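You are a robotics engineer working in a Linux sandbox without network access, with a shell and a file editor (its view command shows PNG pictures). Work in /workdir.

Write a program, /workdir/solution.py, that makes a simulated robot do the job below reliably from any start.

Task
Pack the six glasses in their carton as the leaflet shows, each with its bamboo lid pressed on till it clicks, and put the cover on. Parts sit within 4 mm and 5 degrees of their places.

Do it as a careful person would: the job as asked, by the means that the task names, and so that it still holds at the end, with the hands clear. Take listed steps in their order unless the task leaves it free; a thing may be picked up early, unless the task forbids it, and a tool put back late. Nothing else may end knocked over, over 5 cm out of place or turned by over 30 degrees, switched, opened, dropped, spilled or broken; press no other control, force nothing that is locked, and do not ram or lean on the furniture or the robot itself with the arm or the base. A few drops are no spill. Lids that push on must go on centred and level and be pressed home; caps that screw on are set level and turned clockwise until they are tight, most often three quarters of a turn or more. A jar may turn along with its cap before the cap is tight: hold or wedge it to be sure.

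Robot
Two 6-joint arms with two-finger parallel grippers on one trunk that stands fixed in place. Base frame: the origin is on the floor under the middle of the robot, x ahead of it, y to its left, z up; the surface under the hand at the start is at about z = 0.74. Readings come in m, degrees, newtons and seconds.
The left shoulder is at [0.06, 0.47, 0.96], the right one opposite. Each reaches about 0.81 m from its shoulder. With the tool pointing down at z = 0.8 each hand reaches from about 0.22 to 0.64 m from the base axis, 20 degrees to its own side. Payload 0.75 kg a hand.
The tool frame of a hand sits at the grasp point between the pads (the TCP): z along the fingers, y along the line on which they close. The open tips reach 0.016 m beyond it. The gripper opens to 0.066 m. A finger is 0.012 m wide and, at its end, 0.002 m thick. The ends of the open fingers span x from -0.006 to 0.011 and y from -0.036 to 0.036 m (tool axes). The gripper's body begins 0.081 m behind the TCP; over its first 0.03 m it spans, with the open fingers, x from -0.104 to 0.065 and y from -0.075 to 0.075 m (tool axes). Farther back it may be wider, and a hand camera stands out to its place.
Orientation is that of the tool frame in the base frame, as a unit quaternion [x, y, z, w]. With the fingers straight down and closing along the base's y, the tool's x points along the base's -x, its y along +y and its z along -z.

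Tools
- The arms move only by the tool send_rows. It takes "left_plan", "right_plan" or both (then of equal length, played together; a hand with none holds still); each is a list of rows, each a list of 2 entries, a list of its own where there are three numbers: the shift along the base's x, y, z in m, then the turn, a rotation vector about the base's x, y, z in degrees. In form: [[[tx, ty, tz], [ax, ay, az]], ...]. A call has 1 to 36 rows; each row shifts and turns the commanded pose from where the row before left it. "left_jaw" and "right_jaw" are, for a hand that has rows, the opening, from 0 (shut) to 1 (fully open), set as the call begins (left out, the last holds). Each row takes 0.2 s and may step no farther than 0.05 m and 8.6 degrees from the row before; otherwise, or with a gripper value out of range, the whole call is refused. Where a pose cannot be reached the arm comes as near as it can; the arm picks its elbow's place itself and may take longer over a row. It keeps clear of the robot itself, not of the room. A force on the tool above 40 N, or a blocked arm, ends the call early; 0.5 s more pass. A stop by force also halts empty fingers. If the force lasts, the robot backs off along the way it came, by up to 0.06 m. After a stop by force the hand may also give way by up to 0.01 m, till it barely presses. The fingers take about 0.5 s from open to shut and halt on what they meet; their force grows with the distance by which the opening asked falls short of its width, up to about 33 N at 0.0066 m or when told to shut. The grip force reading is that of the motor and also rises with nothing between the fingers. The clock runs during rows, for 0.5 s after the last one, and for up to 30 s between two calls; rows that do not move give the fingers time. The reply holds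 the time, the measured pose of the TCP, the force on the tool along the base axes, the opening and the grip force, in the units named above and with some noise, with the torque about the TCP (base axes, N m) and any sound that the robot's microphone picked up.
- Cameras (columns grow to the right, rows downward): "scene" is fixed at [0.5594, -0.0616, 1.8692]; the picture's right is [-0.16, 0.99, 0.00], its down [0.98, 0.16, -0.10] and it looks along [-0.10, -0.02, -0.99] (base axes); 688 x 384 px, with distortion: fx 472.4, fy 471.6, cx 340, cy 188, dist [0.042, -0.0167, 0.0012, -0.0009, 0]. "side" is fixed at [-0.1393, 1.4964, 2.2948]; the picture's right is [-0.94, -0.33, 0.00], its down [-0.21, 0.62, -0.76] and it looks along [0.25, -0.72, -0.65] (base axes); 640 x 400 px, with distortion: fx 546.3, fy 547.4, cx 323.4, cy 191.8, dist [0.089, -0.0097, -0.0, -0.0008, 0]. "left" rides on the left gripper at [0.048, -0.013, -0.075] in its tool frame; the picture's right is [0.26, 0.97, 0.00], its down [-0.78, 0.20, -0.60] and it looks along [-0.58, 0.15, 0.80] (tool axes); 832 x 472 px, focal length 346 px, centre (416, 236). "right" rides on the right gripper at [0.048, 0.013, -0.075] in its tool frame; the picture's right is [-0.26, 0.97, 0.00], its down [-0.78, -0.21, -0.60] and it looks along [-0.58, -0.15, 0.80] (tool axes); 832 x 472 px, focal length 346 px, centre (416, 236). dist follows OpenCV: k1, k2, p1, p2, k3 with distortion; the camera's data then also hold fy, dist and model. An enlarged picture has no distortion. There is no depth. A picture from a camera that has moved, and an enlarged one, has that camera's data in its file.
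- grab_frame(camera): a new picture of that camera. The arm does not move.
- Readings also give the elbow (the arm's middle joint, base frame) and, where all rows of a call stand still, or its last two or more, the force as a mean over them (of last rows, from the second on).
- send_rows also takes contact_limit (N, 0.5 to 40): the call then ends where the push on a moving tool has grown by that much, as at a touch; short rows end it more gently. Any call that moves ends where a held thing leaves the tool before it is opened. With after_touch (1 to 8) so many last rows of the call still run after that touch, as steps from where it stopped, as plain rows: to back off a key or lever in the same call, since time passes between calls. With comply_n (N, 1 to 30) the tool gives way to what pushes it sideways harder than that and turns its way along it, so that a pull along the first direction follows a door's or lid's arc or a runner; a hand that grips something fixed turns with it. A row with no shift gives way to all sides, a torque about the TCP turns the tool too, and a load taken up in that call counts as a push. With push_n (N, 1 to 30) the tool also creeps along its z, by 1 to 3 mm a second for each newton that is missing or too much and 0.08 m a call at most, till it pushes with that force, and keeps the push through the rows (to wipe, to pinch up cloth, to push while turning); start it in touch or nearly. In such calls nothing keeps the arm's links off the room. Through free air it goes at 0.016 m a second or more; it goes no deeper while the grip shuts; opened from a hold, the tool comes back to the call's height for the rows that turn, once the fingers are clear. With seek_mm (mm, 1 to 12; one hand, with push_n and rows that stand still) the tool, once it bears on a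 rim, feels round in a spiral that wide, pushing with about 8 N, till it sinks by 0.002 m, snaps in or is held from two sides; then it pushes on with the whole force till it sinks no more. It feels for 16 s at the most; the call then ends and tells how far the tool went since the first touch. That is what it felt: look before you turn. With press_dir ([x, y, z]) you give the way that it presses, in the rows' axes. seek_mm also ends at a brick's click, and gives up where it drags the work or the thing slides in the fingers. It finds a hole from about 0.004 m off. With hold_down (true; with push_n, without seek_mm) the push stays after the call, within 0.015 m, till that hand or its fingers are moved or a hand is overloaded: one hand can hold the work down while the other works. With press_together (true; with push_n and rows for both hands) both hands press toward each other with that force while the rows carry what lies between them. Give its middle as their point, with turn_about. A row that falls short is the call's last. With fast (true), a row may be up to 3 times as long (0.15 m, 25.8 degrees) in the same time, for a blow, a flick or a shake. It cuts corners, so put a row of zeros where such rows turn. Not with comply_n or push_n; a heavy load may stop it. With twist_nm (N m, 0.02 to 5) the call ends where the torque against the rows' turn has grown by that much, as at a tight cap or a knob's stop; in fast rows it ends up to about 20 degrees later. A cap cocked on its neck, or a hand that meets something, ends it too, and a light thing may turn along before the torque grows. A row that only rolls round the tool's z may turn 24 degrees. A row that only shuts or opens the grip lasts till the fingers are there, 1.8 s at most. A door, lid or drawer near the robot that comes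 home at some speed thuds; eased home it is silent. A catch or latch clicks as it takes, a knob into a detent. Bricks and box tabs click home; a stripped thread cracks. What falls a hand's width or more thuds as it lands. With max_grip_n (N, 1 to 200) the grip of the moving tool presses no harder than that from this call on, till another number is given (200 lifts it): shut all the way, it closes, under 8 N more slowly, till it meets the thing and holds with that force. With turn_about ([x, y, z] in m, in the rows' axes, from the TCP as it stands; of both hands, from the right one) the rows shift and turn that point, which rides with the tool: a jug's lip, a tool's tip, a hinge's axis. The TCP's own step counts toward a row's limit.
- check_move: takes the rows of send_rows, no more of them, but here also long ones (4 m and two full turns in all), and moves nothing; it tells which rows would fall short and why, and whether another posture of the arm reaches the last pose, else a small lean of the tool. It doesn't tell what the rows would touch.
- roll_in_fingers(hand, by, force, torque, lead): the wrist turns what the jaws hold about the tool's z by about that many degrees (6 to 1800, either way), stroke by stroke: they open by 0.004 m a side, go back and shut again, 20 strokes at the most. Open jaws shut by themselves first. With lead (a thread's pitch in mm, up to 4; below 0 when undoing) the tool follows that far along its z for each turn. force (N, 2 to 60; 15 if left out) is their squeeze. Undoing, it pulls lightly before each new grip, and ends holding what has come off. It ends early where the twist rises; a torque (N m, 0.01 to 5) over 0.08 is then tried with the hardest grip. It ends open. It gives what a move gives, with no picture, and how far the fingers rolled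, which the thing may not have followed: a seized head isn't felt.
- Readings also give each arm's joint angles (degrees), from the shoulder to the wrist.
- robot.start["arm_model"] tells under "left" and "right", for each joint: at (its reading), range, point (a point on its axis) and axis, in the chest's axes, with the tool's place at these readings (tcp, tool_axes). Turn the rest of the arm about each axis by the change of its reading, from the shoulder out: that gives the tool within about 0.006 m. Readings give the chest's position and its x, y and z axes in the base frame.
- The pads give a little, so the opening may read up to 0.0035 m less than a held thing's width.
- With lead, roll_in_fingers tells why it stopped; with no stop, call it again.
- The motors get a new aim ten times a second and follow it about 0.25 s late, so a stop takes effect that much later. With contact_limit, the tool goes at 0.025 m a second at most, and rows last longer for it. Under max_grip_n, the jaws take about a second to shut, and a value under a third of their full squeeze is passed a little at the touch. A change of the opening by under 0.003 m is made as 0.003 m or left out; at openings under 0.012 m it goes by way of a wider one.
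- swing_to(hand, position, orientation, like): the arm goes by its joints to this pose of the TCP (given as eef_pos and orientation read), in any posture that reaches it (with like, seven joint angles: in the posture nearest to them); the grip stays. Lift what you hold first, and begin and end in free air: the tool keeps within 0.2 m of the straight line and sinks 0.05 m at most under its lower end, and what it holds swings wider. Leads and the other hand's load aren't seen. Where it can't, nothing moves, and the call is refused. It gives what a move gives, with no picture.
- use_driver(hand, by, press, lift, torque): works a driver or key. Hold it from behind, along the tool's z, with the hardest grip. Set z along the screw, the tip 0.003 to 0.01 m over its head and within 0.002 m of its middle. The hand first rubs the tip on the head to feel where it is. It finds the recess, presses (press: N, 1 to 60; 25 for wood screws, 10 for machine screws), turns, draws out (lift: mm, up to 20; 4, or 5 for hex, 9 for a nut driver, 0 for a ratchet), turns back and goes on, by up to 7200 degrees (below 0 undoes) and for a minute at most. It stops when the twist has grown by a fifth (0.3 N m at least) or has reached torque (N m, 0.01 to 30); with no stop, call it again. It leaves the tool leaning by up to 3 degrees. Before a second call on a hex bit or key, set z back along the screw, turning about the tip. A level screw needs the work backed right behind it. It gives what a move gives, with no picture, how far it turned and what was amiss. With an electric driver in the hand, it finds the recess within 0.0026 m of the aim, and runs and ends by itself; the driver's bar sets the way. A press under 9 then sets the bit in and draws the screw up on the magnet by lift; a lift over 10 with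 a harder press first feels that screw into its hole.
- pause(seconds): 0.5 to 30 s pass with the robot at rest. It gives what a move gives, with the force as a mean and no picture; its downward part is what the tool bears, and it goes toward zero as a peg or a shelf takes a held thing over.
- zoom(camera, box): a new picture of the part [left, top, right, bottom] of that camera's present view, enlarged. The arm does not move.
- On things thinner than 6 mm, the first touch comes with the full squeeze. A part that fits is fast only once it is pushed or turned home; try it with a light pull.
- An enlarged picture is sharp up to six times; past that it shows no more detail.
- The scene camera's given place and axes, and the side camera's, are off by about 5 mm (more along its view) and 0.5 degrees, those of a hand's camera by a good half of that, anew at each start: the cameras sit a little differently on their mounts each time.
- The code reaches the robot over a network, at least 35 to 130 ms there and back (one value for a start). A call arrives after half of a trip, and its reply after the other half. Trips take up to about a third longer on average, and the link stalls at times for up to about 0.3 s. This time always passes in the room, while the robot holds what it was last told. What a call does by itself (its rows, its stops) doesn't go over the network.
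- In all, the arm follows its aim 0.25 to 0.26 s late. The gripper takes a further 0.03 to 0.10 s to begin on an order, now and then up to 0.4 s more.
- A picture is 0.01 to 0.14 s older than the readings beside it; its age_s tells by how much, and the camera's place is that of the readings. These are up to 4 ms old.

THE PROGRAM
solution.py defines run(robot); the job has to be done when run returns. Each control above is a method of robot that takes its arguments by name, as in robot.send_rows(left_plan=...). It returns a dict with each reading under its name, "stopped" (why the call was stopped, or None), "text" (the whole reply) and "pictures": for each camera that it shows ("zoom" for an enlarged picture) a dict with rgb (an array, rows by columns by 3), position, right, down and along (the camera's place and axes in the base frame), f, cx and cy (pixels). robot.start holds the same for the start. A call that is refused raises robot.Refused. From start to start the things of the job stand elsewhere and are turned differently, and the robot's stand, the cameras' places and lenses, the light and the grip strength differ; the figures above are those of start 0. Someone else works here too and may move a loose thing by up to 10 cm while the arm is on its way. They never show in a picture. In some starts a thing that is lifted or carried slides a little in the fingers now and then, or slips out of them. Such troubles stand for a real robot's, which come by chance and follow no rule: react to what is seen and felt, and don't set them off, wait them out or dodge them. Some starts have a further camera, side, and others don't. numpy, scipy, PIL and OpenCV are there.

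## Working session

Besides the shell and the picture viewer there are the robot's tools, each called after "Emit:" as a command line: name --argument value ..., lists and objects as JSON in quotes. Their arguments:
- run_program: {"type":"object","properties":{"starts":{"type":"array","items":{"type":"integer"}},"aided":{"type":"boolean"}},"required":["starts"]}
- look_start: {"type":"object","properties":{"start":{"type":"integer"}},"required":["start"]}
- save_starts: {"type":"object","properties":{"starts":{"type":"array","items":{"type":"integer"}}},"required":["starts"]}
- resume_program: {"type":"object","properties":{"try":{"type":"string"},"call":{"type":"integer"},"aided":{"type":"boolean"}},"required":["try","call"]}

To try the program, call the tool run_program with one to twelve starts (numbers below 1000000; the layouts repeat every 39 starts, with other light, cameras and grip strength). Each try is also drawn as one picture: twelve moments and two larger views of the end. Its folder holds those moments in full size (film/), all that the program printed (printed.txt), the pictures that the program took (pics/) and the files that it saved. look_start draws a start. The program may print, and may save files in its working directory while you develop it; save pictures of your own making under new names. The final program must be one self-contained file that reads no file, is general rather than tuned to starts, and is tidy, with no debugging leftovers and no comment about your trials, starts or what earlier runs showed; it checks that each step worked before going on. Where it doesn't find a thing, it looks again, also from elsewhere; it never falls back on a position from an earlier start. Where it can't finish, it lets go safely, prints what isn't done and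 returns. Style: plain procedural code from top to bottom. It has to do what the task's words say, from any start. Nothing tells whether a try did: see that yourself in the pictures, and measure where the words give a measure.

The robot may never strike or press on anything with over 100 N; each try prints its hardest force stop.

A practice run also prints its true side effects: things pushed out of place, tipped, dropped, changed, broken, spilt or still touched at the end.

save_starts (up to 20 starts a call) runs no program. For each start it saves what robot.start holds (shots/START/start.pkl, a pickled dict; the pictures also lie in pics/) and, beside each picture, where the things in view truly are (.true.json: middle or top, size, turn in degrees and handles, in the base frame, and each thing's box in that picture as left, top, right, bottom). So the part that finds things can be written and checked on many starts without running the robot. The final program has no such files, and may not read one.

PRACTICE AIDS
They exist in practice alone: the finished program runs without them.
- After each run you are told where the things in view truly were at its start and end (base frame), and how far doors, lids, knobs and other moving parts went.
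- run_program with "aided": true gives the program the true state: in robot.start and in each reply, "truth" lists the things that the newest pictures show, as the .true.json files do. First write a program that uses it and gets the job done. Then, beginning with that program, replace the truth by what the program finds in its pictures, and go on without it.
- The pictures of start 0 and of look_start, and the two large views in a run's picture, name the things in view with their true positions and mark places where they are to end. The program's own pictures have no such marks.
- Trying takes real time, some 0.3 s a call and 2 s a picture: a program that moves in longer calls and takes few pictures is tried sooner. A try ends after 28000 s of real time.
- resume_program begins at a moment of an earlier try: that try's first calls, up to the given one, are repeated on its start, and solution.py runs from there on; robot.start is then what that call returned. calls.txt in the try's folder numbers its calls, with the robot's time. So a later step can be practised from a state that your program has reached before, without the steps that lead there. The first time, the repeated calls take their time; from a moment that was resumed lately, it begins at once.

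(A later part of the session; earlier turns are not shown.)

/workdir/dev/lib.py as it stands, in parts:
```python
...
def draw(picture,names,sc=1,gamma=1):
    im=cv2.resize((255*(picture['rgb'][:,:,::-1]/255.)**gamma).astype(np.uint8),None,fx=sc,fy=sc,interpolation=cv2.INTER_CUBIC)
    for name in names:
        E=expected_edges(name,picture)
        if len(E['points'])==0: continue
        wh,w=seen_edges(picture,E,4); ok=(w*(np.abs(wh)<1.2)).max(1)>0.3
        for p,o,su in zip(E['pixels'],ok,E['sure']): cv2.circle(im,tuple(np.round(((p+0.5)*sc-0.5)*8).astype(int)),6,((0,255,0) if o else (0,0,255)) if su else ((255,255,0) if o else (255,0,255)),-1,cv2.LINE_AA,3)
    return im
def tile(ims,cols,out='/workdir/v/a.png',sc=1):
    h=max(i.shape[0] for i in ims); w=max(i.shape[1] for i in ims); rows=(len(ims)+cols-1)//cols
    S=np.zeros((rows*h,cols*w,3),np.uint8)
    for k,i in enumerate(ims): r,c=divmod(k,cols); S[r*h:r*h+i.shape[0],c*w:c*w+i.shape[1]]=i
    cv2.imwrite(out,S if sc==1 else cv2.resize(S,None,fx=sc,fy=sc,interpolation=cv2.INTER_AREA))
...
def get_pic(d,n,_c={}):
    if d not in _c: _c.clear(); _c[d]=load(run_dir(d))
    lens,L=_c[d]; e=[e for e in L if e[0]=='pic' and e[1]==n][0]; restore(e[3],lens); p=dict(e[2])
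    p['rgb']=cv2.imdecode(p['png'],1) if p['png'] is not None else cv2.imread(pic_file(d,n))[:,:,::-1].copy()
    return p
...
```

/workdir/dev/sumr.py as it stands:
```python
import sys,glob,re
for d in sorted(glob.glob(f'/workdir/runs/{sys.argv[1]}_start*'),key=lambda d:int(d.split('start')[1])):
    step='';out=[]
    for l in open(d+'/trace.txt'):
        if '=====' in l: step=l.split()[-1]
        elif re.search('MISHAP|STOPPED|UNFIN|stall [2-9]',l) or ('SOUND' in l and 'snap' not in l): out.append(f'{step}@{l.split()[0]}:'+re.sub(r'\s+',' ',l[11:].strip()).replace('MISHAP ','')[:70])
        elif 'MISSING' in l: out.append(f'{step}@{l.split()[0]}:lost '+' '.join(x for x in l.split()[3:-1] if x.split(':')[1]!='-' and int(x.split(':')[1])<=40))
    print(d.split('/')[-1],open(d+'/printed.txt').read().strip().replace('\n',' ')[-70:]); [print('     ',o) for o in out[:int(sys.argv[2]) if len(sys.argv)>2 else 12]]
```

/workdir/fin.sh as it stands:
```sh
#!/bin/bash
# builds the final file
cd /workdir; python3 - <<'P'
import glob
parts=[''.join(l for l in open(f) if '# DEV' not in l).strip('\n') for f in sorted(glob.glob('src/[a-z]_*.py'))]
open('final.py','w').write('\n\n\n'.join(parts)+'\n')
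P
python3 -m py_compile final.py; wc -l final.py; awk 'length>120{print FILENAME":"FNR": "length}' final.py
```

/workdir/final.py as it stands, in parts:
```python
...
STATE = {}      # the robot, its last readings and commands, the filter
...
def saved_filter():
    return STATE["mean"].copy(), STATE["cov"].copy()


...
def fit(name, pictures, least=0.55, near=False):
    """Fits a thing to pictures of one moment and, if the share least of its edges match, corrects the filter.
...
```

Emit:
run_program --starts '[1026,1027,1028,1029,1030,1031,1032,1033,1034,1035,1036,1037]'

```text
start 1026: the program ran to its end; ended at 1169 s after 931 calls; force stops 0; side effects: none; picture: runs/051_start1026/film.png
truly, at the start (base frame, m): six-cell carton middle [0.475, -0.076, 0.779], turned -160.0 degrees; small can glass middle [0.477, 0.334, 0.801], turned 92.0 degrees; small can glass middle [0.48, 0.239, 0.801], turned 132.0 degrees; small can glass middle [0.483, 0.144, 0.801], turned 172.0 degrees; small can glass middle [0.563, 0.337, 0.801], turned -148.0 degrees; small can glass middle [0.693, 0.214, 0.796], turned -157.0 degrees; small can glass middle [0.569, 0.147, 0.801], turned -68.0 degrees; long divider middle [0.385, -0.335, 0.785], turned -90.0 degrees; short divider middle [0.347, -0.335, 0.785], turned -90.0 degrees; short divider middle [0.309, -0.335, 0.785], turned -90.0 degrees; straw box middle [0.51, -0.482, 0.795], turned 0.0 degrees; brush tube middle [0.35, -0.475, 0.801], turned 90.0 degrees; carton cover middle [0.51, -0.33, 0.796], turned -90.0 degrees; small bamboo lid middle [0.391, 0.332, 0.753], turned 92.0 degrees; small bamboo lid middle [0.394, 0.237, 0.753], turned 147.0 degrees; small bamboo lid middle [0.397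, 0.142, 0.753], turned -158.0 degrees
truly, at the end (base frame, m): six-cell carton middle [0.367, -0.028, 0.779], turned -179.0 degrees; small can glass middle [0.428, -0.045, 0.8], turned 138.0 degrees; small can glass middle [0.368, -0.045, 0.8], turned 53.0 degrees; small can glass middle [0.366, 0.015, 0.8], turned 58.0 degrees; small can glass middle [0.429, 0.02, 0.8], turned -173.0 degrees; small can glass middle [0.304, 0.016, 0.8], turned 174.0 degrees; small can glass middle [0.303, -0.047, 0.8], turned -87.0 degrees; long divider middle [0.367, -0.014, 0.784], turned 1.0 degrees; short divider middle [0.336, -0.014, 0.784], turned 91.0 degrees; short divider middle [0.398, -0.014, 0.784], turned 91.0 degrees; straw box middle [0.382, -0.091, 0.794], turned -179.0 degrees; brush tube middle [0.287, -0.092, 0.8], turned -89.0 degrees; carton cover middle [0.366, -0.027, 0.846], turned -179.0 degrees; small bamboo lid middle [0.428, 0.02, 0.857], turned 158.0 degrees; small bamboo lid middle [0.303, -0.047, 0.855], turned -51.0 degrees; small bamboo lid middle [0.304, 0.016, 0.855], turned -172.0 degrees
DONE
cpu 67 calls 931

start 1027: the program ran to its end; ended at 1296 s after 993 calls; force stops 0; side effects: none; picture: runs/051_start1027/film.png
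truly, at the start (base frame, m): six-cell carton middle [0.492, -0.062, 0.779], turned -73.0 degrees; small can glass middle [0.473, 0.342, 0.801], turned 89.0 degrees; small can glass middle [0.472, 0.247, 0.801], turned 129.0 degrees; small can glass middle [0.386, 0.15, 0.801], turned -11.0 degrees; small can glass middle [0.559, 0.341, 0.801], turned -151.0 degrees; small can glass middle [0.739, 0.272, 0.796], turned -118.0 degrees; small can glass middle [0.557, 0.151, 0.801], turned -71.0 degrees; long divider middle [0.385, -0.335, 0.785], turned -90.0 degrees; short divider middle [0.347, -0.335, 0.785], turned -90.0 degrees; short divider middle [0.309, -0.335, 0.785], turned -90.0 degrees; straw box middle [0.51, -0.482, 0.795], turned 0.0 degrees; brush tube middle [0.35, -0.475, 0.801], turned 90.0 degrees; carton cover middle [0.51, -0.33, 0.796], turned -90.0 degrees; small bamboo lid middle [0.387, 0.343, 0.753], turned 89.0 degrees; small bamboo lid middle [0.386, 0.248, 0.753], turned 144.0 degrees; small bamboo lid middle [0.323, 0.031, 0.748], turned 36.0 degrees
truly, at the end (base frame, m): six-cell carton middle [0.356, -0.014, 0.779], turned 180.0 degrees; small can glass middle [0.356, 0.033, 0.8], turned -90.0 degrees; small can glass middle [0.355, -0.031, 0.8], turned 50.0 degrees; small can glass middle [0.419, -0.031, 0.8], turned 39.0 degrees; small can glass middle [0.293, -0.031, 0.8], turned 129.0 degrees; small can glass middle [0.294, 0.03, 0.8], turned -20.0 degrees; small can glass middle [0.418, 0.032, 0.8], turned -82.0 degrees; long divider middle [0.356, 0.0, 0.784], turned 0.0 degrees; short divider middle [0.325, 0.0, 0.784], turned 90.0 degrees; short divider middle [0.388, -0.001, 0.784], turned 90.0 degrees; straw box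 middle [0.371, -0.077, 0.794], turned 180.0 degrees; brush tube middle [0.275, -0.076, 0.8], turned -90.0 degrees; carton cover middle [0.356, -0.014, 0.846], turned 180.0 degrees; small bamboo lid middle [0.293, -0.031, 0.855], turned -171.0 degrees; small bamboo lid middle [0.418, 0.032, 0.855], turned -1.0 degrees; small bamboo lid middle [0.294, 0.03, 0.855], turned -99.0 degrees
DONE
cpu 63 calls 993

start 1028: the program ran to its end; ended at 1256 s after 969 calls; force stops 0; side effects: none; picture: runs/051_start1028/film.png
truly, at the start (base frame, m): six-cell carton middle [0.558, -0.014, 0.779], turned 12.0 degrees; small can glass middle [0.516, 0.418, 0.801], turned 94.0 degrees; small can glass middle [0.521, 0.323, 0.801], turned 134.0 degrees; small can glass middle [0.527, 0.228, 0.801], turned 174.0 degrees; small can glass middle [0.601, 0.423, 0.801], turned -146.0 degrees; small can glass middle [0.607, 0.328, 0.801], turned -106.0 degrees; small can glass middle [0.75, 0.336, 0.796], turned 170.0 degrees; long divider middle [0.435, -0.285, 0.785], turned -90.0 degrees; short divider middle [0.397, -0.285, 0.785], turned -90.0 degrees; short divider middle [0.359, -0.285, 0.785], turned -90.0 degrees; straw box middle [0.56, -0.432, 0.795], turned 0.0 degrees; brush tube middle [0.4, -0.425, 0.801], turned 90.0 degrees; carton cover middle [0.56, -0.28, 0.796], turned -90.0 degrees; small bamboo lid middle [0.43, 0.412, 0.753], turned 94.0 degrees; small bamboo lid middle [0.436, 0.318, 0.753], turned 149.0 degrees; small bamboo lid middle [0.451, 0.194, 0.753], turned 108.0 degrees
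truly, at the end (base frame, m): six-cell carton middle [0.407, 0.01, 0.779], turned -178.0 degrees; small can glass middle [0.47, -0.004, 0.8], turned 116.0 degrees; small can glass middle [0.407, -0.006, 0.8], turned 55.0 degrees; small can glass middle [0.405, 0.055, 0.8], turned -70.0 degrees; small can glass middle [0.468, 0.057, 0.8], turned 170.0 degrees; small can glass middle [0.345, -0.01, 0.8], turned -139.0 degrees; small can glass middle [0.342, 0.054, 0.8], turned 68.0 degrees; long divider middle [0.407, 0.024, 0.784], turned 2.0 degrees; short divider middle [0.375, 0.022, 0.784], turned 92.0 degrees; short divider middle [0.438, 0.025, 0.784], turned -88.0 degrees; straw box middle [0.423, -0.052, 0.794], turned -178.0 degrees; brush tube middle [0.328, -0.056, 0.8], turned -88.0 degrees; carton cover middle [0.407, 0.01, 0.846], turned -178.0 degrees; small bamboo lid middle [0.468, 0.057, 0.855], turned 156.0 degrees; small bamboo lid middle [0.345, -0.01, 0.855], turned 55.0 degrees; small bamboo lid middle [0.342, 0.054, 0.855], turned 80.0 degrees
DONE
cpu 61 calls 969

start 1029: the program ran to its end; ended at 1342 s after 1031 calls; force stops 0; side effects: none; picture: runs/051_start1029/film.png
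truly, at the start (base frame, m): six-cell carton middle [0.477, -0.104, 0.779], turned 13.0 degrees; small can glass middle [0.527, 0.292, 0.801], turned 87.0 degrees; small can glass middle [0.522, 0.197, 0.801], turned 127.0 degrees; small can glass middle [0.518, 0.102, 0.801], turned 167.0 degrees; small can glass middle [0.613, 0.288, 0.801], turned -153.0 degrees; small can glass middle [0.761, 0.23, 0.796], turned -138.0 degrees; small can glass middle [0.604, 0.098, 0.801], turned -73.0 degrees; long divider middle [0.435, -0.385, 0.785], turned -90.0 degrees; short divider middle [0.397, -0.385, 0.785], turned -90.0 degrees; short divider middle [0.359, -0.385, 0.785], turned -90.0 degrees; straw box middle [0.56, -0.532, 0.795], turned 0.0 degrees; brush tube middle [0.4, -0.525, 0.801], turned 90.0 degrees; carton cover middle [0.56, -0.38, 0.796], turned -90.0 degrees; small bamboo lid middle [0.441, 0.296, 0.753], turned 87.0 degrees; small bamboo lid middle [0.436, 0.201, 0.753], turned 142.0 degrees; small bamboo lid middle [0.432, 0.107, 0.753], turned -163.0 degrees
truly, at the end (base frame, m): six-cell carton middle [0.402, -0.054, 0.779], turned 179.0 degrees; small can glass middle [0.403, -0.007, 0.8], turned 77.0 degrees; small can glass middle [0.401, -0.072, 0.8], turned 151.0 degrees; small can glass middle [0.465, -0.071, 0.8], turned 121.0 degrees; small can glass middle [0.339, -0.07, 0.8], turned 171.0 degrees; small can glass middle [0.341, -0.006, 0.8], turned 146.0 degrees; small can glass middle [0.467, -0.011, 0.8], turned -79.0 degrees; long divider middle [0.403, -0.04, 0.784], turned -1.0 degrees; short divider middle [0.371, -0.04, 0.784], turned 89.0 degrees; short divider middle [0.433, -0.041, 0.784], turned 89.0 degrees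; straw box middle [0.414, -0.117, 0.794], turned 179.0 degrees; brush tube middle [0.319, -0.117, 0.8], turned -76.0 degrees; carton cover middle [0.401, -0.054, 0.846], turned 179.0 degrees; small bamboo lid middle [0.341, -0.006, 0.855], turned -154.0 degrees; small bamboo lid middle [0.339, -0.07, 0.855], turned -16.0 degrees; small bamboo lid middle [0.467, -0.011, 0.855], turned -105.0 degrees
DONE
cpu 67 calls 1031

start 1030: the program ran to its end; ended at 1318 s after 1049 calls; force stops 0; side effects: none; picture: runs/051_start1030/film.png
truly, at the start (base frame, m): six-cell carton middle [0.466, -0.07, 0.779], turned -21.0 degrees; small can glass middle [0.464, 0.339, 0.801], turned 90.0 degrees; small can glass middle [0.464, 0.244, 0.801], turned 130.0 degrees; small can glass middle [0.465, 0.149, 0.801], turned 170.0 degrees; small can glass middle [0.55, 0.339, 0.801], turned -150.0 degrees; small can glass middle [0.55, 0.244, 0.801], turned -110.0 degrees; small can glass middle [0.736, 0.245, 0.796], turned -32.0 degrees; long divider middle [0.385, -0.335, 0.785], turned -90.0 degrees; short divider middle [0.347, -0.335, 0.785], turned -90.0 degrees; short divider middle [0.309, -0.335, 0.785], turned -90.0 degrees; straw box middle [0.51, -0.482, 0.795], turned 0.0 degrees; brush tube middle [0.35, -0.475, 0.801], turned 90.0 degrees; carton cover middle [0.51, -0.33, 0.796], turned -90.0 degrees; small bamboo lid middle [0.378, 0.338, 0.753], turned 90.0 degrees; small bamboo lid middle [0.378, 0.243, 0.753], turned 145.0 degrees; small bamboo lid middle [0.379, 0.148, 0.753], turned -160.0 degrees
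truly, at the end (base frame, m): six-cell carton middle [0.349, -0.016, 0.779], turned 179.0 degrees; small can glass middle [0.411, -0.036, 0.8], turned 124.0 degrees; small can glass middle [0.349, -0.035, 0.8], turned 165.0 degrees; small can glass middle [0.349, 0.029, 0.8], turned 125.0 degrees; small can glass middle [0.411, 0.027, 0.8], turned 84.0 degrees; small can glass middle [0.285, -0.034, 0.8], turned -100.0 degrees; small can glass middle [0.286, 0.031, 0.8], turned -30.0 degrees; long divider middle [0.349, -0.003, 0.784], turned 0.0 degrees; short divider middle [0.318, -0.003, 0.784], turned 89.0 degrees; short divider middle [0.381, -0.004, 0.784], turned 90.0 degrees; straw box middle [0.364, -0.078, 0.794], turned 180.0 degrees; brush tube middle [0.268, -0.078, 0.8], turned 149.0 degrees; carton cover middle [0.348, -0.016, 0.846], turned 179.0 degrees; small bamboo lid middle [0.411, 0.027, 0.855], turned -110.0 degrees; small bamboo lid middle [0.285, -0.034, 0.855], turned -71.0 degrees; small bamboo lid middle [0.286, 0.031, 0.855], turned -176.0 degrees
DONE
cpu 69 calls 1049

start 1031: the program ran to its end; ended at 1335 s after 1035 calls; force stops 0; side effects: none; picture: runs/051_start1031/film.png
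truly, at the start (base frame, m): six-cell carton middle [0.506, -0.06, 0.779], turned -161.0 degrees; small can glass middle [0.479, 0.336, 0.801], turned 91.0 degrees; small can glass middle [0.459, 0.243, 0.801], turned 143.0 degrees; small can glass middle [0.482, 0.146, 0.801], turned 171.0 degrees; small can glass middle [0.565, 0.337, 0.801], turned -149.0 degrees; small can glass middle [0.676, 0.218, 0.796], turned 175.0 degrees; small can glass middle [0.568, 0.147, 0.801], turned -69.0 degrees; long divider middle [0.39, -0.323, 0.785], turned -91.0 degrees; short divider middle [0.352, -0.322, 0.785], turned -91.0 degrees; short divider middle [0.314, -0.322, 0.785], turned -91.0 degrees; straw box middle [0.513, -0.472, 0.795], turned -1.0 degrees; brush tube middle [0.353, -0.462, 0.801], turned 89.0 degrees; carton cover middle [0.515, -0.32, 0.796], turned -91.0 degrees; small bamboo lid middle [0.393, 0.335, 0.753], turned 91.0 degrees; small bamboo lid middle [0.316, 0.003, 0.748], turned 156.0 degrees; small bamboo lid middle [0.396, 0.145, 0.753], turned -159.0 degrees
truly, at the end (base frame, m): six-cell carton middle [0.361, -0.025, 0.779], turned 180.0 degrees; small can glass middle [0.36, -0.041, 0.8], turned 132.0 degrees; small can glass middle [0.423, -0.042, 0.8], turned -161.0 degrees; small can glass middle [0.361, 0.02, 0.8], turned 76.0 degrees; small can glass middle [0.424, 0.02, 0.8], turned 96.0 degrees; small can glass middle [0.3, 0.018, 0.8], turned 147.0 degrees; small can glass middle [0.298, -0.043, 0.8], turned -84.0 degrees; long divider middle [0.362, -0.012, 0.784], turned 0.0 degrees; short divider middle [0.331, -0.012, 0.784], turned 89.0 degrees; short divider middle [0.393, -0.012, 0.784], turned 90.0 degrees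; straw box middle [0.374, -0.088, 0.794], turned 180.0 degrees; brush tube middle [0.283, -0.087, 0.8], turned -97.0 degrees; carton cover middle [0.36, -0.025, 0.846], turned 180.0 degrees; small bamboo lid middle [0.298, -0.043, 0.855], turned -133.0 degrees; small bamboo lid middle [0.424, 0.02, 0.855], turned 11.0 degrees; small bamboo lid middle [0.3, 0.018, 0.855], turned 171.0 degrees
DONE
cpu 68 calls 1035

start 1032: the program ran to its end; ended at 1246 s after 975 calls; force stops 0; side effects: none; picture: runs/051_start1032/film.png
truly, at the start (base frame, m): six-cell carton middle [0.468, 0.033, 0.779], turned -89.0 degrees; small can glass middle [0.483, 0.42, 0.801], turned 90.0 degrees; small can glass middle [0.483, 0.325, 0.801], turned 130.0 degrees; small can glass middle [0.398, 0.226, 0.801], turned -64.0 degrees; small can glass middle [0.569, 0.42, 0.801], turned -150.0 degrees; small can glass middle [0.569, 0.325, 0.801], turned -110.0 degrees; small can glass middle [0.538, 0.237, 0.801], turned 83.0 degrees; long divider middle [0.385, -0.235, 0.785], turned -90.0 degrees; short divider middle [0.347, -0.235, 0.785], turned -90.0 degrees; short divider middle [0.309, -0.235, 0.785], turned -90.0 degrees; straw box middle [0.51, -0.382, 0.795], turned 0.0 degrees; brush tube middle [0.35, -0.375, 0.801], turned 90.0 degrees; carton cover middle [0.51, -0.23, 0.796], turned -90.0 degrees; small bamboo lid middle [0.397, 0.42, 0.753], turned 90.0 degrees; small bamboo lid middle [0.397, 0.325, 0.753], turned 145.0 degrees; small bamboo lid middle [0.321, 0.108, 0.748], turned -145.0 degrees
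truly, at the end (base frame, m): six-cell carton middle [0.362, 0.012, 0.779], turned -180.0 degrees; small can glass middle [0.362, -0.007, 0.8], turned 137.0 degrees; small can glass middle [0.363, 0.055, 0.8], turned -55.0 degrees; small can glass middle [0.424, -0.005, 0.8], turned 26.0 degrees; small can glass middle [0.302, -0.007, 0.8], turned 125.0 degrees; small can glass middle [0.298, 0.057, 0.8], turned -151.0 degrees; small can glass middle [0.423, 0.058, 0.8], turned -63.0 degrees; long divider middle [0.362, 0.025, 0.784], turned 0.0 degrees; short divider middle [0.33, 0.025, 0.784], turned 91.0 degrees; short divider middle [0.394, 0.025, 0.784], turned 91.0 degrees; straw box middle [0.375, -0.05, 0.794], turned -180.0 degrees; brush tube middle [0.281, -0.051, 0.8], turned -105.0 degrees; carton cover middle [0.36, 0.013, 0.846], turned -180.0 degrees; small bamboo lid middle [0.302, -0.007, 0.855], turned -130.0 degrees; small bamboo lid middle [0.423, 0.058, 0.855], turned -61.0 degrees; small bamboo lid middle [0.298, 0.057, 0.855], turned -64.0 degrees
DONE
cpu 63 calls 975

start 1033: the program ran to its end; ended at 1249 s after 961 calls; force stops 0; side effects: none; picture: runs/051_start1033/film.png
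truly, at the start (base frame, m): six-cell carton middle [0.496, -0.106, 0.779], turned 173.0 degrees; small can glass middle [0.468, 0.285, 0.801], turned 91.0 degrees; small can glass middle [0.469, 0.19, 0.801], turned 131.0 degrees; small can glass middle [0.47, 0.095, 0.801], turned 171.0 degrees; small can glass middle [0.554, 0.285, 0.801], turned -149.0 degrees; small can glass middle [0.734, 0.153, 0.796], turned 9.0 degrees; small can glass middle [0.562, 0.139, 0.801], turned -179.0 degrees; long divider middle [0.385, -0.385, 0.785], turned -90.0 degrees; short divider middle [0.347, -0.385, 0.785], turned -90.0 degrees; short divider middle [0.309, -0.385, 0.785], turned -90.0 degrees; straw box middle [0.51, -0.532, 0.795], turned 0.0 degrees; brush tube middle [0.35, -0.525, 0.801], turned 90.0 degrees; carton cover middle [0.51, -0.38, 0.796], turned -90.0 degrees; small bamboo lid middle [0.382, 0.284, 0.753], turned 91.0 degrees; small bamboo lid middle [0.383, 0.189, 0.753], turned 146.0 degrees; small bamboo lid middle [0.384, 0.094, 0.753], turned -159.0 degrees
truly, at the end (base frame, m): six-cell carton middle [0.355, -0.075, 0.779], turned 180.0 degrees; small can glass middle [0.417, -0.091, 0.8], turned 139.0 degrees; small can glass middle [0.355, -0.029, 0.8], turned 115.0 degrees; small can glass middle [0.355, -0.093, 0.8], turned -179.0 degrees; small can glass middle [0.417, -0.03, 0.8], turned -174.0 degrees; small can glass middle [0.291, -0.03, 0.8], turned 57.0 degrees; small can glass middle [0.292, -0.093, 0.8], turned 156.0 degrees; long divider middle [0.355, -0.061, 0.784], turned 0.0 degrees; short divider middle [0.324, -0.061, 0.784], turned 90.0 degrees; short divider middle [0.387, -0.061, 0.784], turned 90.0 degrees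; straw box middle [0.369, -0.137, 0.794], turned 0.0 degrees; brush tube middle [0.275, -0.136, 0.8], turned 44.0 degrees; carton cover middle [0.354, -0.074, 0.846], turned 179.0 degrees; small bamboo lid middle [0.291, -0.03, 0.855], turned -105.0 degrees; small bamboo lid middle [0.292, -0.093, 0.855], turned -134.0 degrees; small bamboo lid middle [0.417, -0.03, 0.855], turned -124.0 degrees
DONE
cpu 60 calls 961

start 1034: the program ran to its end; ended at 1207 s after 981 calls; force stops 0; side effects: none; picture: runs/051_start1034/film.png
truly, at the start (base frame, m): six-cell carton middle [0.392, -0.068, 0.779], turned 84.0 degrees; small can glass middle [0.483, 0.32, 0.801], turned 90.0 degrees; small can glass middle [0.483, 0.225, 0.801], turned 130.0 degrees; small can glass middle [0.483, 0.13, 0.801], turned 170.0 degrees; small can glass middle [0.569, 0.32, 0.801], turned -150.0 degrees; small can glass middle [0.569, 0.225, 0.801], turned -110.0 degrees; small can glass middle [0.709, 0.217, 0.796], turned -104.0 degrees; long divider middle [0.385, -0.335, 0.785], turned -90.0 degrees; short divider middle [0.347, -0.335, 0.785], turned -90.0 degrees; short divider middle [0.309, -0.335, 0.785], turned -90.0 degrees; straw box middle [0.51, -0.482, 0.795], turned 0.0 degrees; brush tube middle [0.35, -0.475, 0.801], turned 90.0 degrees; carton cover middle [0.51, -0.33, 0.796], turned -90.0 degrees; small bamboo lid middle [0.397, 0.32, 0.753], turned 90.0 degrees; small bamboo lid middle [0.397, 0.225, 0.753], turned 145.0 degrees; small bamboo lid middle [0.397, 0.13, 0.753], turned -160.0 degrees
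truly, at the end (base frame, m): six-cell carton middle [0.357, -0.038, 0.779], turned 180.0 degrees; small can glass middle [0.42, -0.059, 0.8], turned 131.0 degrees; small can glass middle [0.358, -0.055, 0.8], turned 170.0 degrees; small can glass middle [0.357, 0.008, 0.8], turned 175.0 degrees; small can glass middle [0.421, 0.005, 0.8], turned -175.0 degrees; small can glass middle [0.294, -0.056, 0.8], turned -130.0 degrees; small can glass middle [0.297, 0.006, 0.8], turned -9.0 degrees; long divider middle [0.357, -0.025, 0.784], turned 0.0 degrees; short divider middle [0.326, -0.025, 0.784], turned 90.0 degrees; short divider middle [0.389, -0.025, 0.784], turned 89.0 degrees; straw box middle [0.371, -0.101, 0.794], turned 180.0 degrees; brush tube middle [0.276, -0.101, 0.8], turned -90.0 degrees; carton cover middle [0.357, -0.037, 0.846], turned 179.0 degrees; small bamboo lid middle [0.421, 0.005, 0.855], turned 140.0 degrees; small bamboo lid middle [0.294, -0.056, 0.855], turned -146.0 degrees; small bamboo lid middle [0.297, 0.006, 0.855], turned -155.0 degrees
DONE
cpu 62 calls 981

start 1035: the program ran to its end; ended at 1336 s after 990 calls; force stops 1, the hardest at 50 N; side effects: none; picture: runs/051_start1035/film.png
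truly, at the start (base frame, m): six-cell carton middle [0.407, 0.027, 0.779], turned 0.0 degrees; small can glass middle [0.461, 0.383, 0.801], turned 90.0 degrees; small can glass middle [0.462, 0.288, 0.801], turned 130.0 degrees; small can glass middle [0.463, 0.193, 0.801], turned 170.0 degrees; small can glass middle [0.547, 0.384, 0.801], turned -150.0 degrees; small can glass middle [0.695, 0.289, 0.796], turned 2.0 degrees; small can glass middle [0.549, 0.194, 0.801], turned -70.0 degrees; long divider middle [0.387, -0.304, 0.785], turned -89.0 degrees; short divider middle [0.349, -0.305, 0.785], turned -89.0 degrees; short divider middle [0.311, -0.305, 0.785], turned -89.0 degrees; straw box middle [0.514, -0.449, 0.795], turned 1.0 degrees; brush tube middle [0.354, -0.445, 0.801], turned 91.0 degrees; carton cover middle [0.512, -0.297, 0.796], turned -89.0 degrees; small bamboo lid middle [0.375, 0.383, 0.753], turned 90.0 degrees; small bamboo lid middle [0.376, 0.288, 0.753], turned 145.0 degrees; small bamboo lid middle [0.377, 0.193, 0.753], turned -160.0 degrees
truly, at the end (base frame, m): six-cell carton middle [0.346, 0.008, 0.779], turned -179.0 degrees; small can glass middle [0.41, -0.009, 0.8], turned 127.0 degrees; small can glass middle [0.346, -0.01, 0.8], turned -178.0 degrees; small can glass middle [0.346, 0.053, 0.8], turned -73.0 degrees; small can glass middle [0.407, 0.055, 0.8], turned 95.0 degrees; small can glass middle [0.285, 0.05, 0.8], turned -28.0 degrees; small can glass middle [0.285, -0.01, 0.8], turned -88.0 degrees; long divider middle [0.347, 0.021, 0.784], turned 1.0 degrees; short divider middle [0.315, 0.021, 0.784], turned 91.0 degrees; short divider middle [0.377, 0.022, 0.784], turned 91.0 degrees; straw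 box middle [0.361, -0.055, 0.794], turned -179.0 degrees; brush tube middle [0.267, -0.056, 0.8], turned -88.0 degrees; carton cover middle [0.345, 0.009, 0.846], turned -179.0 degrees; small bamboo lid middle [0.407, 0.055, 0.855], turned -119.0 degrees; small bamboo lid middle [0.285, -0.01, 0.855], turned -54.0 degrees; small bamboo lid middle [0.285, 0.05, 0.855], turned 21.0 degrees
DONE
cpu 65 calls 990

start 1036: the program ran to its end; ended at 1203 s after 919 calls; force stops 0; side effects: none; picture: runs/051_start1036/film.png
truly, at the start (base frame, m): six-cell carton middle [0.525, -0.112, 0.779], turned -95.0 degrees; small can glass middle [0.472, 0.286, 0.801], turned 88.0 degrees; small can glass middle [0.469, 0.191, 0.801], turned 128.0 degrees; small can glass middle [0.415, 0.097, 0.801], turned 110.0 degrees; small can glass middle [0.558, 0.283, 0.801], turned -152.0 degrees; small can glass middle [0.555, 0.188, 0.801], turned -112.0 degrees; small can glass middle [0.546, 0.077, 0.801], turned 71.0 degrees; long divider middle [0.385, -0.385, 0.785], turned -90.0 degrees; short divider middle [0.347, -0.385, 0.785], turned -90.0 degrees; short divider middle [0.309, -0.385, 0.785], turned -90.0 degrees; straw box middle [0.51, -0.532, 0.795], turned 0.0 degrees; brush tube middle [0.35, -0.525, 0.801], turned 90.0 degrees; carton cover middle [0.51, -0.38, 0.796], turned -90.0 degrees; small bamboo lid middle [0.386, 0.289, 0.753], turned 88.0 degrees; small bamboo lid middle [0.383, 0.194, 0.753], turned 143.0 degrees; small bamboo lid middle [0.323, -0.035, 0.748], turned 120.0 degrees
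truly, at the end (base frame, m): six-cell carton middle [0.352, -0.064, 0.779], turned 179.0 degrees; small can glass middle [0.353, -0.018, 0.8], turned -53.0 degrees; small can glass middle [0.352, -0.082, 0.8], turned 167.0 degrees; small can glass middle [0.414, -0.081, 0.8], turned 161.0 degrees; small can glass middle [0.29, -0.02, 0.8], turned 175.0 degrees; small can glass middle [0.288, -0.081, 0.8], turned -130.0 degrees; small can glass middle [0.417, -0.019, 0.8], turned 77.0 degrees; long divider middle [0.352, -0.05, 0.784], turned 0.0 degrees; short divider middle [0.321, -0.05, 0.784], turned 89.0 degrees; short divider middle [0.385, -0.051, 0.784], turned 90.0 degrees; straw box middle [0.365, -0.125, 0.794], turned 180.0 degrees; brush tube middle [0.271, -0.126, 0.8], turned -78.0 degrees; carton cover middle [0.351, -0.065, 0.846], turned 179.0 degrees; small bamboo lid middle [0.288, -0.081, 0.855], turned -172.0 degrees; small bamboo lid middle [0.417, -0.019, 0.855], turned 28.0 degrees; small bamboo lid middle [0.29, -0.02, 0.855], turned 46.0 degrees
DONE
cpu 59 calls 919

start 1037: the program ran to its end; ended at 1245 s after 978 calls; force stops 0; side effects: none; picture: runs/051_start1037/film.png
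truly, at the start (base frame, m): six-cell carton middle [0.495, 0.0, 0.779], turned 18.0 degrees; small can glass middle [0.526, 0.416, 0.801], turned 92.0 degrees; small can glass middle [0.529, 0.321, 0.801], turned 132.0 degrees; small can glass middle [0.531, 0.226, 0.801], turned 172.0 degrees; small can glass middle [0.612, 0.418, 0.801], turned -148.0 degrees; small can glass middle [0.616, 0.338, 0.801], turned 4.0 degrees; small can glass middle [0.617, 0.228, 0.801], turned -68.0 degrees; long divider middle [0.435, -0.285, 0.785], turned -90.0 degrees; short divider middle [0.397, -0.285, 0.785], turned -90.0 degrees; short divider middle [0.359, -0.285, 0.785], turned -90.0 degrees; straw box middle [0.56, -0.432, 0.795], turned 0.0 degrees; brush tube middle [0.4, -0.425, 0.801], turned 90.0 degrees; carton cover middle [0.56, -0.28, 0.796], turned -90.0 degrees; small bamboo lid middle [0.44, 0.413, 0.753], turned 92.0 degrees; small bamboo lid middle [0.443, 0.318, 0.753], turned 147.0 degrees; small bamboo lid middle [0.445, 0.223, 0.753], turned -158.0 degrees
truly, at the end (base frame, m): six-cell carton middle [0.407, 0.009, 0.779], turned -179.0 degrees; small can glass middle [0.471, -0.009, 0.8], turned -17.0 degrees; small can glass middle [0.406, -0.01, 0.8], turned 42.0 degrees; small can glass middle [0.406, 0.052, 0.8], turned -72.0 degrees; small can glass middle [0.47, 0.053, 0.8], turned -158.0 degrees; small can glass middle [0.344, -0.009, 0.8], turned -30.0 degrees; small can glass middle [0.345, 0.054, 0.8], turned -78.0 degrees; long divider middle [0.407, 0.023, 0.784], turned 1.0 degrees; short divider middle [0.375, 0.023, 0.784], turned 91.0 degrees; short divider middle [0.438, 0.023, 0.784], turned -89.0 degrees; straw box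 middle [0.422, -0.053, 0.794], turned 1.0 degrees; brush tube middle [0.328, -0.053, 0.8], turned -89.0 degrees; carton cover middle [0.406, 0.008, 0.846], turned -179.0 degrees; small bamboo lid middle [0.47, 0.053, 0.855], turned 157.0 degrees; small bamboo lid middle [0.344, -0.009, 0.855], turned -67.0 degrees; small bamboo lid middle [0.345, 0.054, 0.855], turned -3.0 degrees
DONE
cpu 68 calls 978
```

```bash
cd /workdir; ./fin.sh; cp final.py solution.py; cp final.py final_051.py; python3 dev/sumr.py 051 14 | cut -c1-200
```

```text
1887 final.py
051_start1026 DONE cpu 67 calls 931
      carton@45:lost cor:1
051_start1027 DONE cpu 63 calls 993
051_start1028 DONE cpu 61 calls 969
      carton@50:STOPPED right stopped in row 14 (right hand): the held thing left the 
      carton@50:in carry stopped in row 14 (right hand): the held thing left the tool;
      carton@55:stopped in row 14 (right hand): the held thing left the tool; the comm
051_start1029 DONE cpu 67 calls 1031
      lid4@837:SOUND send_rows thud
      lid4@837:STOPPED left stopped in row 8 (left hand): the held thing left the too
      lid4@837:in carry stopped in row 8 (left hand): the held thing left the tool; t
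      lid4@842:stopped in row 8 (left hand): the held thing left the tool; the comman
      lid4@874:STOPPED left stopped in row 6 (left hand): the held thing left the too
      lid4@874:in carry stopped in row 6 (left hand): the held thing left the tool; t
      lid4@879:stopped in row 6 (left hand): the held thing left the tool; the comman
051_start1030 DONE cpu 69 calls 1049
      calibrate@40:cannot find: glass 6
051_start1031 DONE cpu 68 calls 1035
      glass2@437:lost li3:25
      lid2@787:STOPPED left stopped in row 6 (left hand): the held thing left the too
      lid2@787:in carry stopped in row 6 (left hand): the held thing left the tool; t
      lid2@792:stopped in row 6 (left hand): the held thing left the tool; the comman
      cover@997:in carry the cover cannot be made out in the fingers 0.0151
051_start1032 DONE cpu 63 calls 975
051_start1033 DONE cpu 60 calls 961
051_start1034 DONE cpu 62 calls 981
051_start1035 DONE cpu 65 calls 990
      long@88:STOPPED right stopped in row 7 (right hand): the force on the tool pas
      long@88:stopped in row 7 (right hand): the force on the tool passed its limit 
      long@98:lost cor:26
051_start1036 DONE cpu 59 calls 919
      cover@885:in carry the cover cannot be made out in the fingers 0.0152
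051_start1037 DONE cpu 68 calls 978
      carton@42:the carton is not where it was
      cover@957:stall 2 26.0 to 17.0 reached 22.1 5.5
```

View /workdir/runs/051_start1035/film.png

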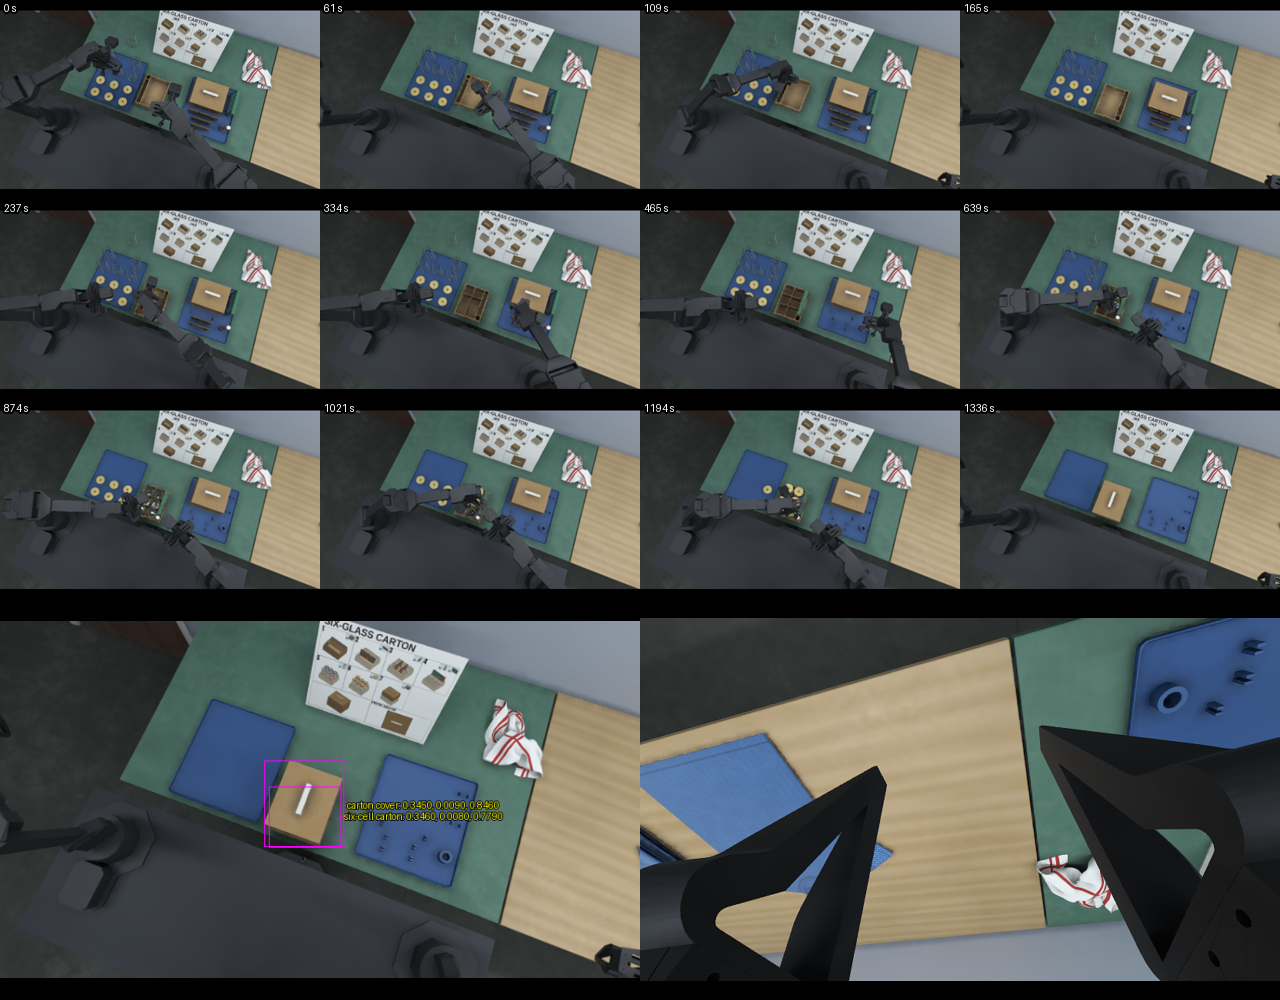

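```bash
cd /workdir; awk '$1>=66 && $1<=135' runs/051_start1035/trace.txt | cut -c1-260; echo; awk '$1>=985 && $1<=1012' runs/051_start1031/trace.txt | cut -c1-220; echo; awk '$1>=872 && $1<=900' runs/051_start1036/trace.txt | cut -c1-220; echo; awk '$1<=60' runs/051_start1030/trace.txt | cut -c1-200
```

```text
  67   124   push 1.5 [ 2.24 -0.41] -0.1
  68   124  look left carton:0.91
  68   124   off 2.1 height -0.6 lean 0.0 Fz -0.1 slip [-0.23  0.04  1.12] [ 0.28 -0.17  0.13]
  73   131  look left carton:0.94
  73   131 placed carton off 2.3 height 0.0 lean 0.0
  73   131 ===== long
  79   131 check can:94 cor:99 lor:92 sh1:95 sh2:92 stx:87 bre:78 gl1:97 gl2:95 gl3:97 gl4:83 gl5:78 gl6:77 li1:97 li2:93 li3:94 li4:100 li5:96 li6:95 
  79   131 plan long divider right tilt 15.0 score 1.65 yaw -89 to 1
  83   143  look right long divider:0.96
  86   147  look right long divider:0.96
  88   151 STOPPED right stopped in row 7 (right hand): the force on the tool passed its limit at 50 N (the readings are from after the stop); the commanded pose is now the measured one
  88   151 MISHAP stopped in row 7 (right hand): the force on the tool passed its limit at 50 N (the readings are from after the stop); the commanded pose is now the measured one
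  98   164 check can:80 cor:26 lor:59 sh1:95 sh2:93 stx:85 bre:78 gl1:97 gl2:97 gl3:96 gl4:84 gl5:78 gl6:81 li1:96 li2:90 li3:94 li4:94 li5:93 li6:88 MISSING
 110   164 cover 1.81 1.25 1.04
 110   164 plan long divider right tilt 15.0 score 1.82 yaw -269 to 1
 110   164 plan cover right tilt 0.0 score 2.04 yaw -89 to -89
 113   177  look right cover:0.97
 116   181  look right cover:0.99
 121   189  at grip [-0.5  1.2 -0.4]
 122   190  width 15.2 27.1
 124   192  look right cover:1.00
 126   197  look right cover:1.00
 126   197   off 1.6 height 25.4 lean 0.2 Fz -1.8 slip [ 0.33 -0.09  0.49] [ 0.27  0.09 -0.04]
 128   201   push 1.5 [0.52 0.04] -0.7
 129   201  look right cover:1.00
 129   201   off 0.3 height -0.1 lean 0.1 Fz -0.7 slip [ 0.44 -0.08  0.51] [ 0.15  0.09 -0.03]
 134   208  look right cover:1.00
 134   208 placed cover off 0.8 height 0.0 lean 0.0
 134   208 plan long divider right tilt 15.0 score 1.84 yaw -89 to 1

 986  1270  look right cover:1.00
 990  1276  at grip [-0.8 -0.  -0.4]
 991  1278  width 15.1 21.8
 993  1280  look right cover:0.90
 997  1288  look left right carton:0.92 cover:0.55
 997  1288   off 1.8 height 97.5 lean 0.2 Fz -0.3 slip [0.04 0.08 0.85] [-0.15  0.19 -0.02]
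 997  1288 MISHAP in carry the cover cannot be made out in the fingers 0.0151
 999  1291  look right cover:0.98
1002  1293  look left right carton:0.88 cover:0.61
1002  1293   off 3.2 height 89.9 lean 0.8 Fz -1.1 slip [1.59 0.07 0.67] [-0.05 -0.1  -0.  ]
1005  1295  look left right carton:0.88 cover:0.74
1005  1295   off 1.6 height 71.9 lean 0.6 Fz 0.8 slip [1.7  0.08 0.66] [-0.04 -0.1   0.01]
1008  1297  look left right carton:0.89 cover:0.73
1008  1297   off 0.6 height 77.5 lean 0.2 Fz 0.3 slip [ 1.78 -0.02  0.63] [-0.12 -0.13 -0.  ]
1011  1299  look left right carton:0.85 cover:0.84
1011  1299   off 1.0 height 67.3 lean 0.4 Fz -2.3 slip [ 1.93 -0.18  0.58] [-0.26 -0.24 -0.05]

 873  1138  look right cover:1.00
 876  1141  look right cover:1.00
 878  1145  at grip [ 0.7 -0.5  0.6]
 879  1146  width 15.2 20.6
 881  1149  look right cover:0.92
 885  1157  look left right carton:0.92 cover:0.55
 885  1157   off 2.7 height 93.6 lean 0.4 Fz -0.4 slip [-1.52  0.09 -0.82] [-0.29  0.06 -0.08]
 885  1157 MISHAP in carry the cover cannot be made out in the fingers 0.0152
 887  1159  look right cover:0.89
 890  1161  look left right carton:0.91 cover:0.56
 890  1161   off 1.7 height 96.9 lean 0.3 Fz -0.3 slip [ 0.   -0.09 -1.11] [-0.32 -0.13  0.04]
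 893  1164  look left right carton:0.90 cover:0.73
 893  1164   off 1.2 height 74.6 lean 0.4 Fz -1.2 slip [-0.03 -0.07 -1.1 ] [-0.3  -0.16  0.  ]
 896  1166  look left right carton:0.90 cover:0.81
 896  1166   off 1.8 height 65.6 lean 0.5 Fz -1.5 slip [ 0.12 -0.2  -1.11] [-0.4  -0.23 -0.04]

   0     0 ===== calibrate
  16    13 tray patch [352. 313.]
  16    13 tray patch [351. 309.]
  16    13 tray 1.65 1.62
  16    13 leaflet 1.41 1.41 1.01
  16    13 carton 1.53 0.90 0.80
  16    13 cover 1.84 1.14 1.07
  16    13 long divider 1.84 0.89 0.89
  16    13 short divider 1.83 1.81 0.95 0.94
  16    13 straw box 1.81 1.08 1.00
  16    13 brush tube 1.64 0.92 0.65
  16    13 glass 1.73 1.57 1.41 1.36 1.34 1.31 0.70 0.61
  16    13 lid 1.74 1.72 1.72 1.71 1.70 1.69 0.57 0.38
  18    34 glass
  21    42 glass
  24    51 glass
  27    63 glass 0.74
  30    74 glass 1.02
  33    84 glass
  36    92 glass
  39    98 glass
  40   101 MISHAP cannot find: glass 6
  52   101 glass 1.31 0.71 0.62
  54   110 calibrate left 0.95 0.95 0.99 - - - - - - -
  56   113 calibrate left 0.98 0.93 1.00 0.96 - - - - 0.89 -
  58   118 calibrate left 0.93 0.95 0.89 0.78 - - - - - -
  60   121 calibrate left 0.96 0.99 0.96 - - - - - - -
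```

```bash
cd /workdir/dev; cat > t6.py <<'EOF'
from lib import *
ims=[]
for R,ns,names in (('051_start1035',(83,86),['cover','long divider']),('051_start1031',(996,997),['cover']),('051_start1036',(884,885),['cover'])):
    for n in ns:
        p=get_pic(R,n)
        b=saved_filter()
        print(R,n,p['camera'],p['f'],[(x,fit(x,[p],2)) for x in names],STATE['last fit'])
        if names==['cover']: fit('cover',[p],0.1)
        ims.append(draw(p,names,1))
tile(ims,2)
EOF
python3 t6.py
```

```text
051_start1035 83 right camera 502.8 [('cover', np.float64(0.056451612903225805)), ('long divider', np.float64(0.9582294961592144))] (np.int64(180), 339, np.float64(0.9582294961592144), np.float64(0.6107290041116268), np.float64(1.658764720792305), np.float64(3.8622388940369334))
051_start1035 86 right camera 346.2 [('cover', np.float64(0.06349206349206349)), ('long divider', np.float64(0.9638768394650515))] (np.int64(192), 352, np.float64(0.9638768394650515), np.float64(0.612236231238326), np.float64(1.2265561794857671), np.float64(1.4360491144484102))
051_start1031 996 left camera 346.2 [('cover', np.float64(0.4748921946265376))] (np.int64(242), 251, np.float64(0.4748921946265376), np.float64(0.46981637888295663), np.float64(7.654122244045849), np.float64(2.2658381540055577))
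051_start1031 997 right camera 346.2 [('cover', np.float64(0.8758387680990426))] (np.int64(57), 57, np.float64(0.8758387680990426), np.float64(0.8758387680990426), np.float64(3.913927806550753), np.float64(1.0789302474517357))
051_start1036 884 left camera 435.8 [('cover', np.float64(0.4658229859761742))] (np.int64(261), 275, np.float64(0.4658229859761742), np.float64(0.4624970309251042), np.float64(14.52321309959597), np.float64(2.4415028033163897))
051_start1036 885 right camera 346.2 [('cover', np.float64(0.8606104513370726))] (np.int64(78), 78, np.float64(0.8606104513370726), np.float64(0.8606104513370726), np.float64(4.418892918213828), np.float64(1.0842998362774061))
```

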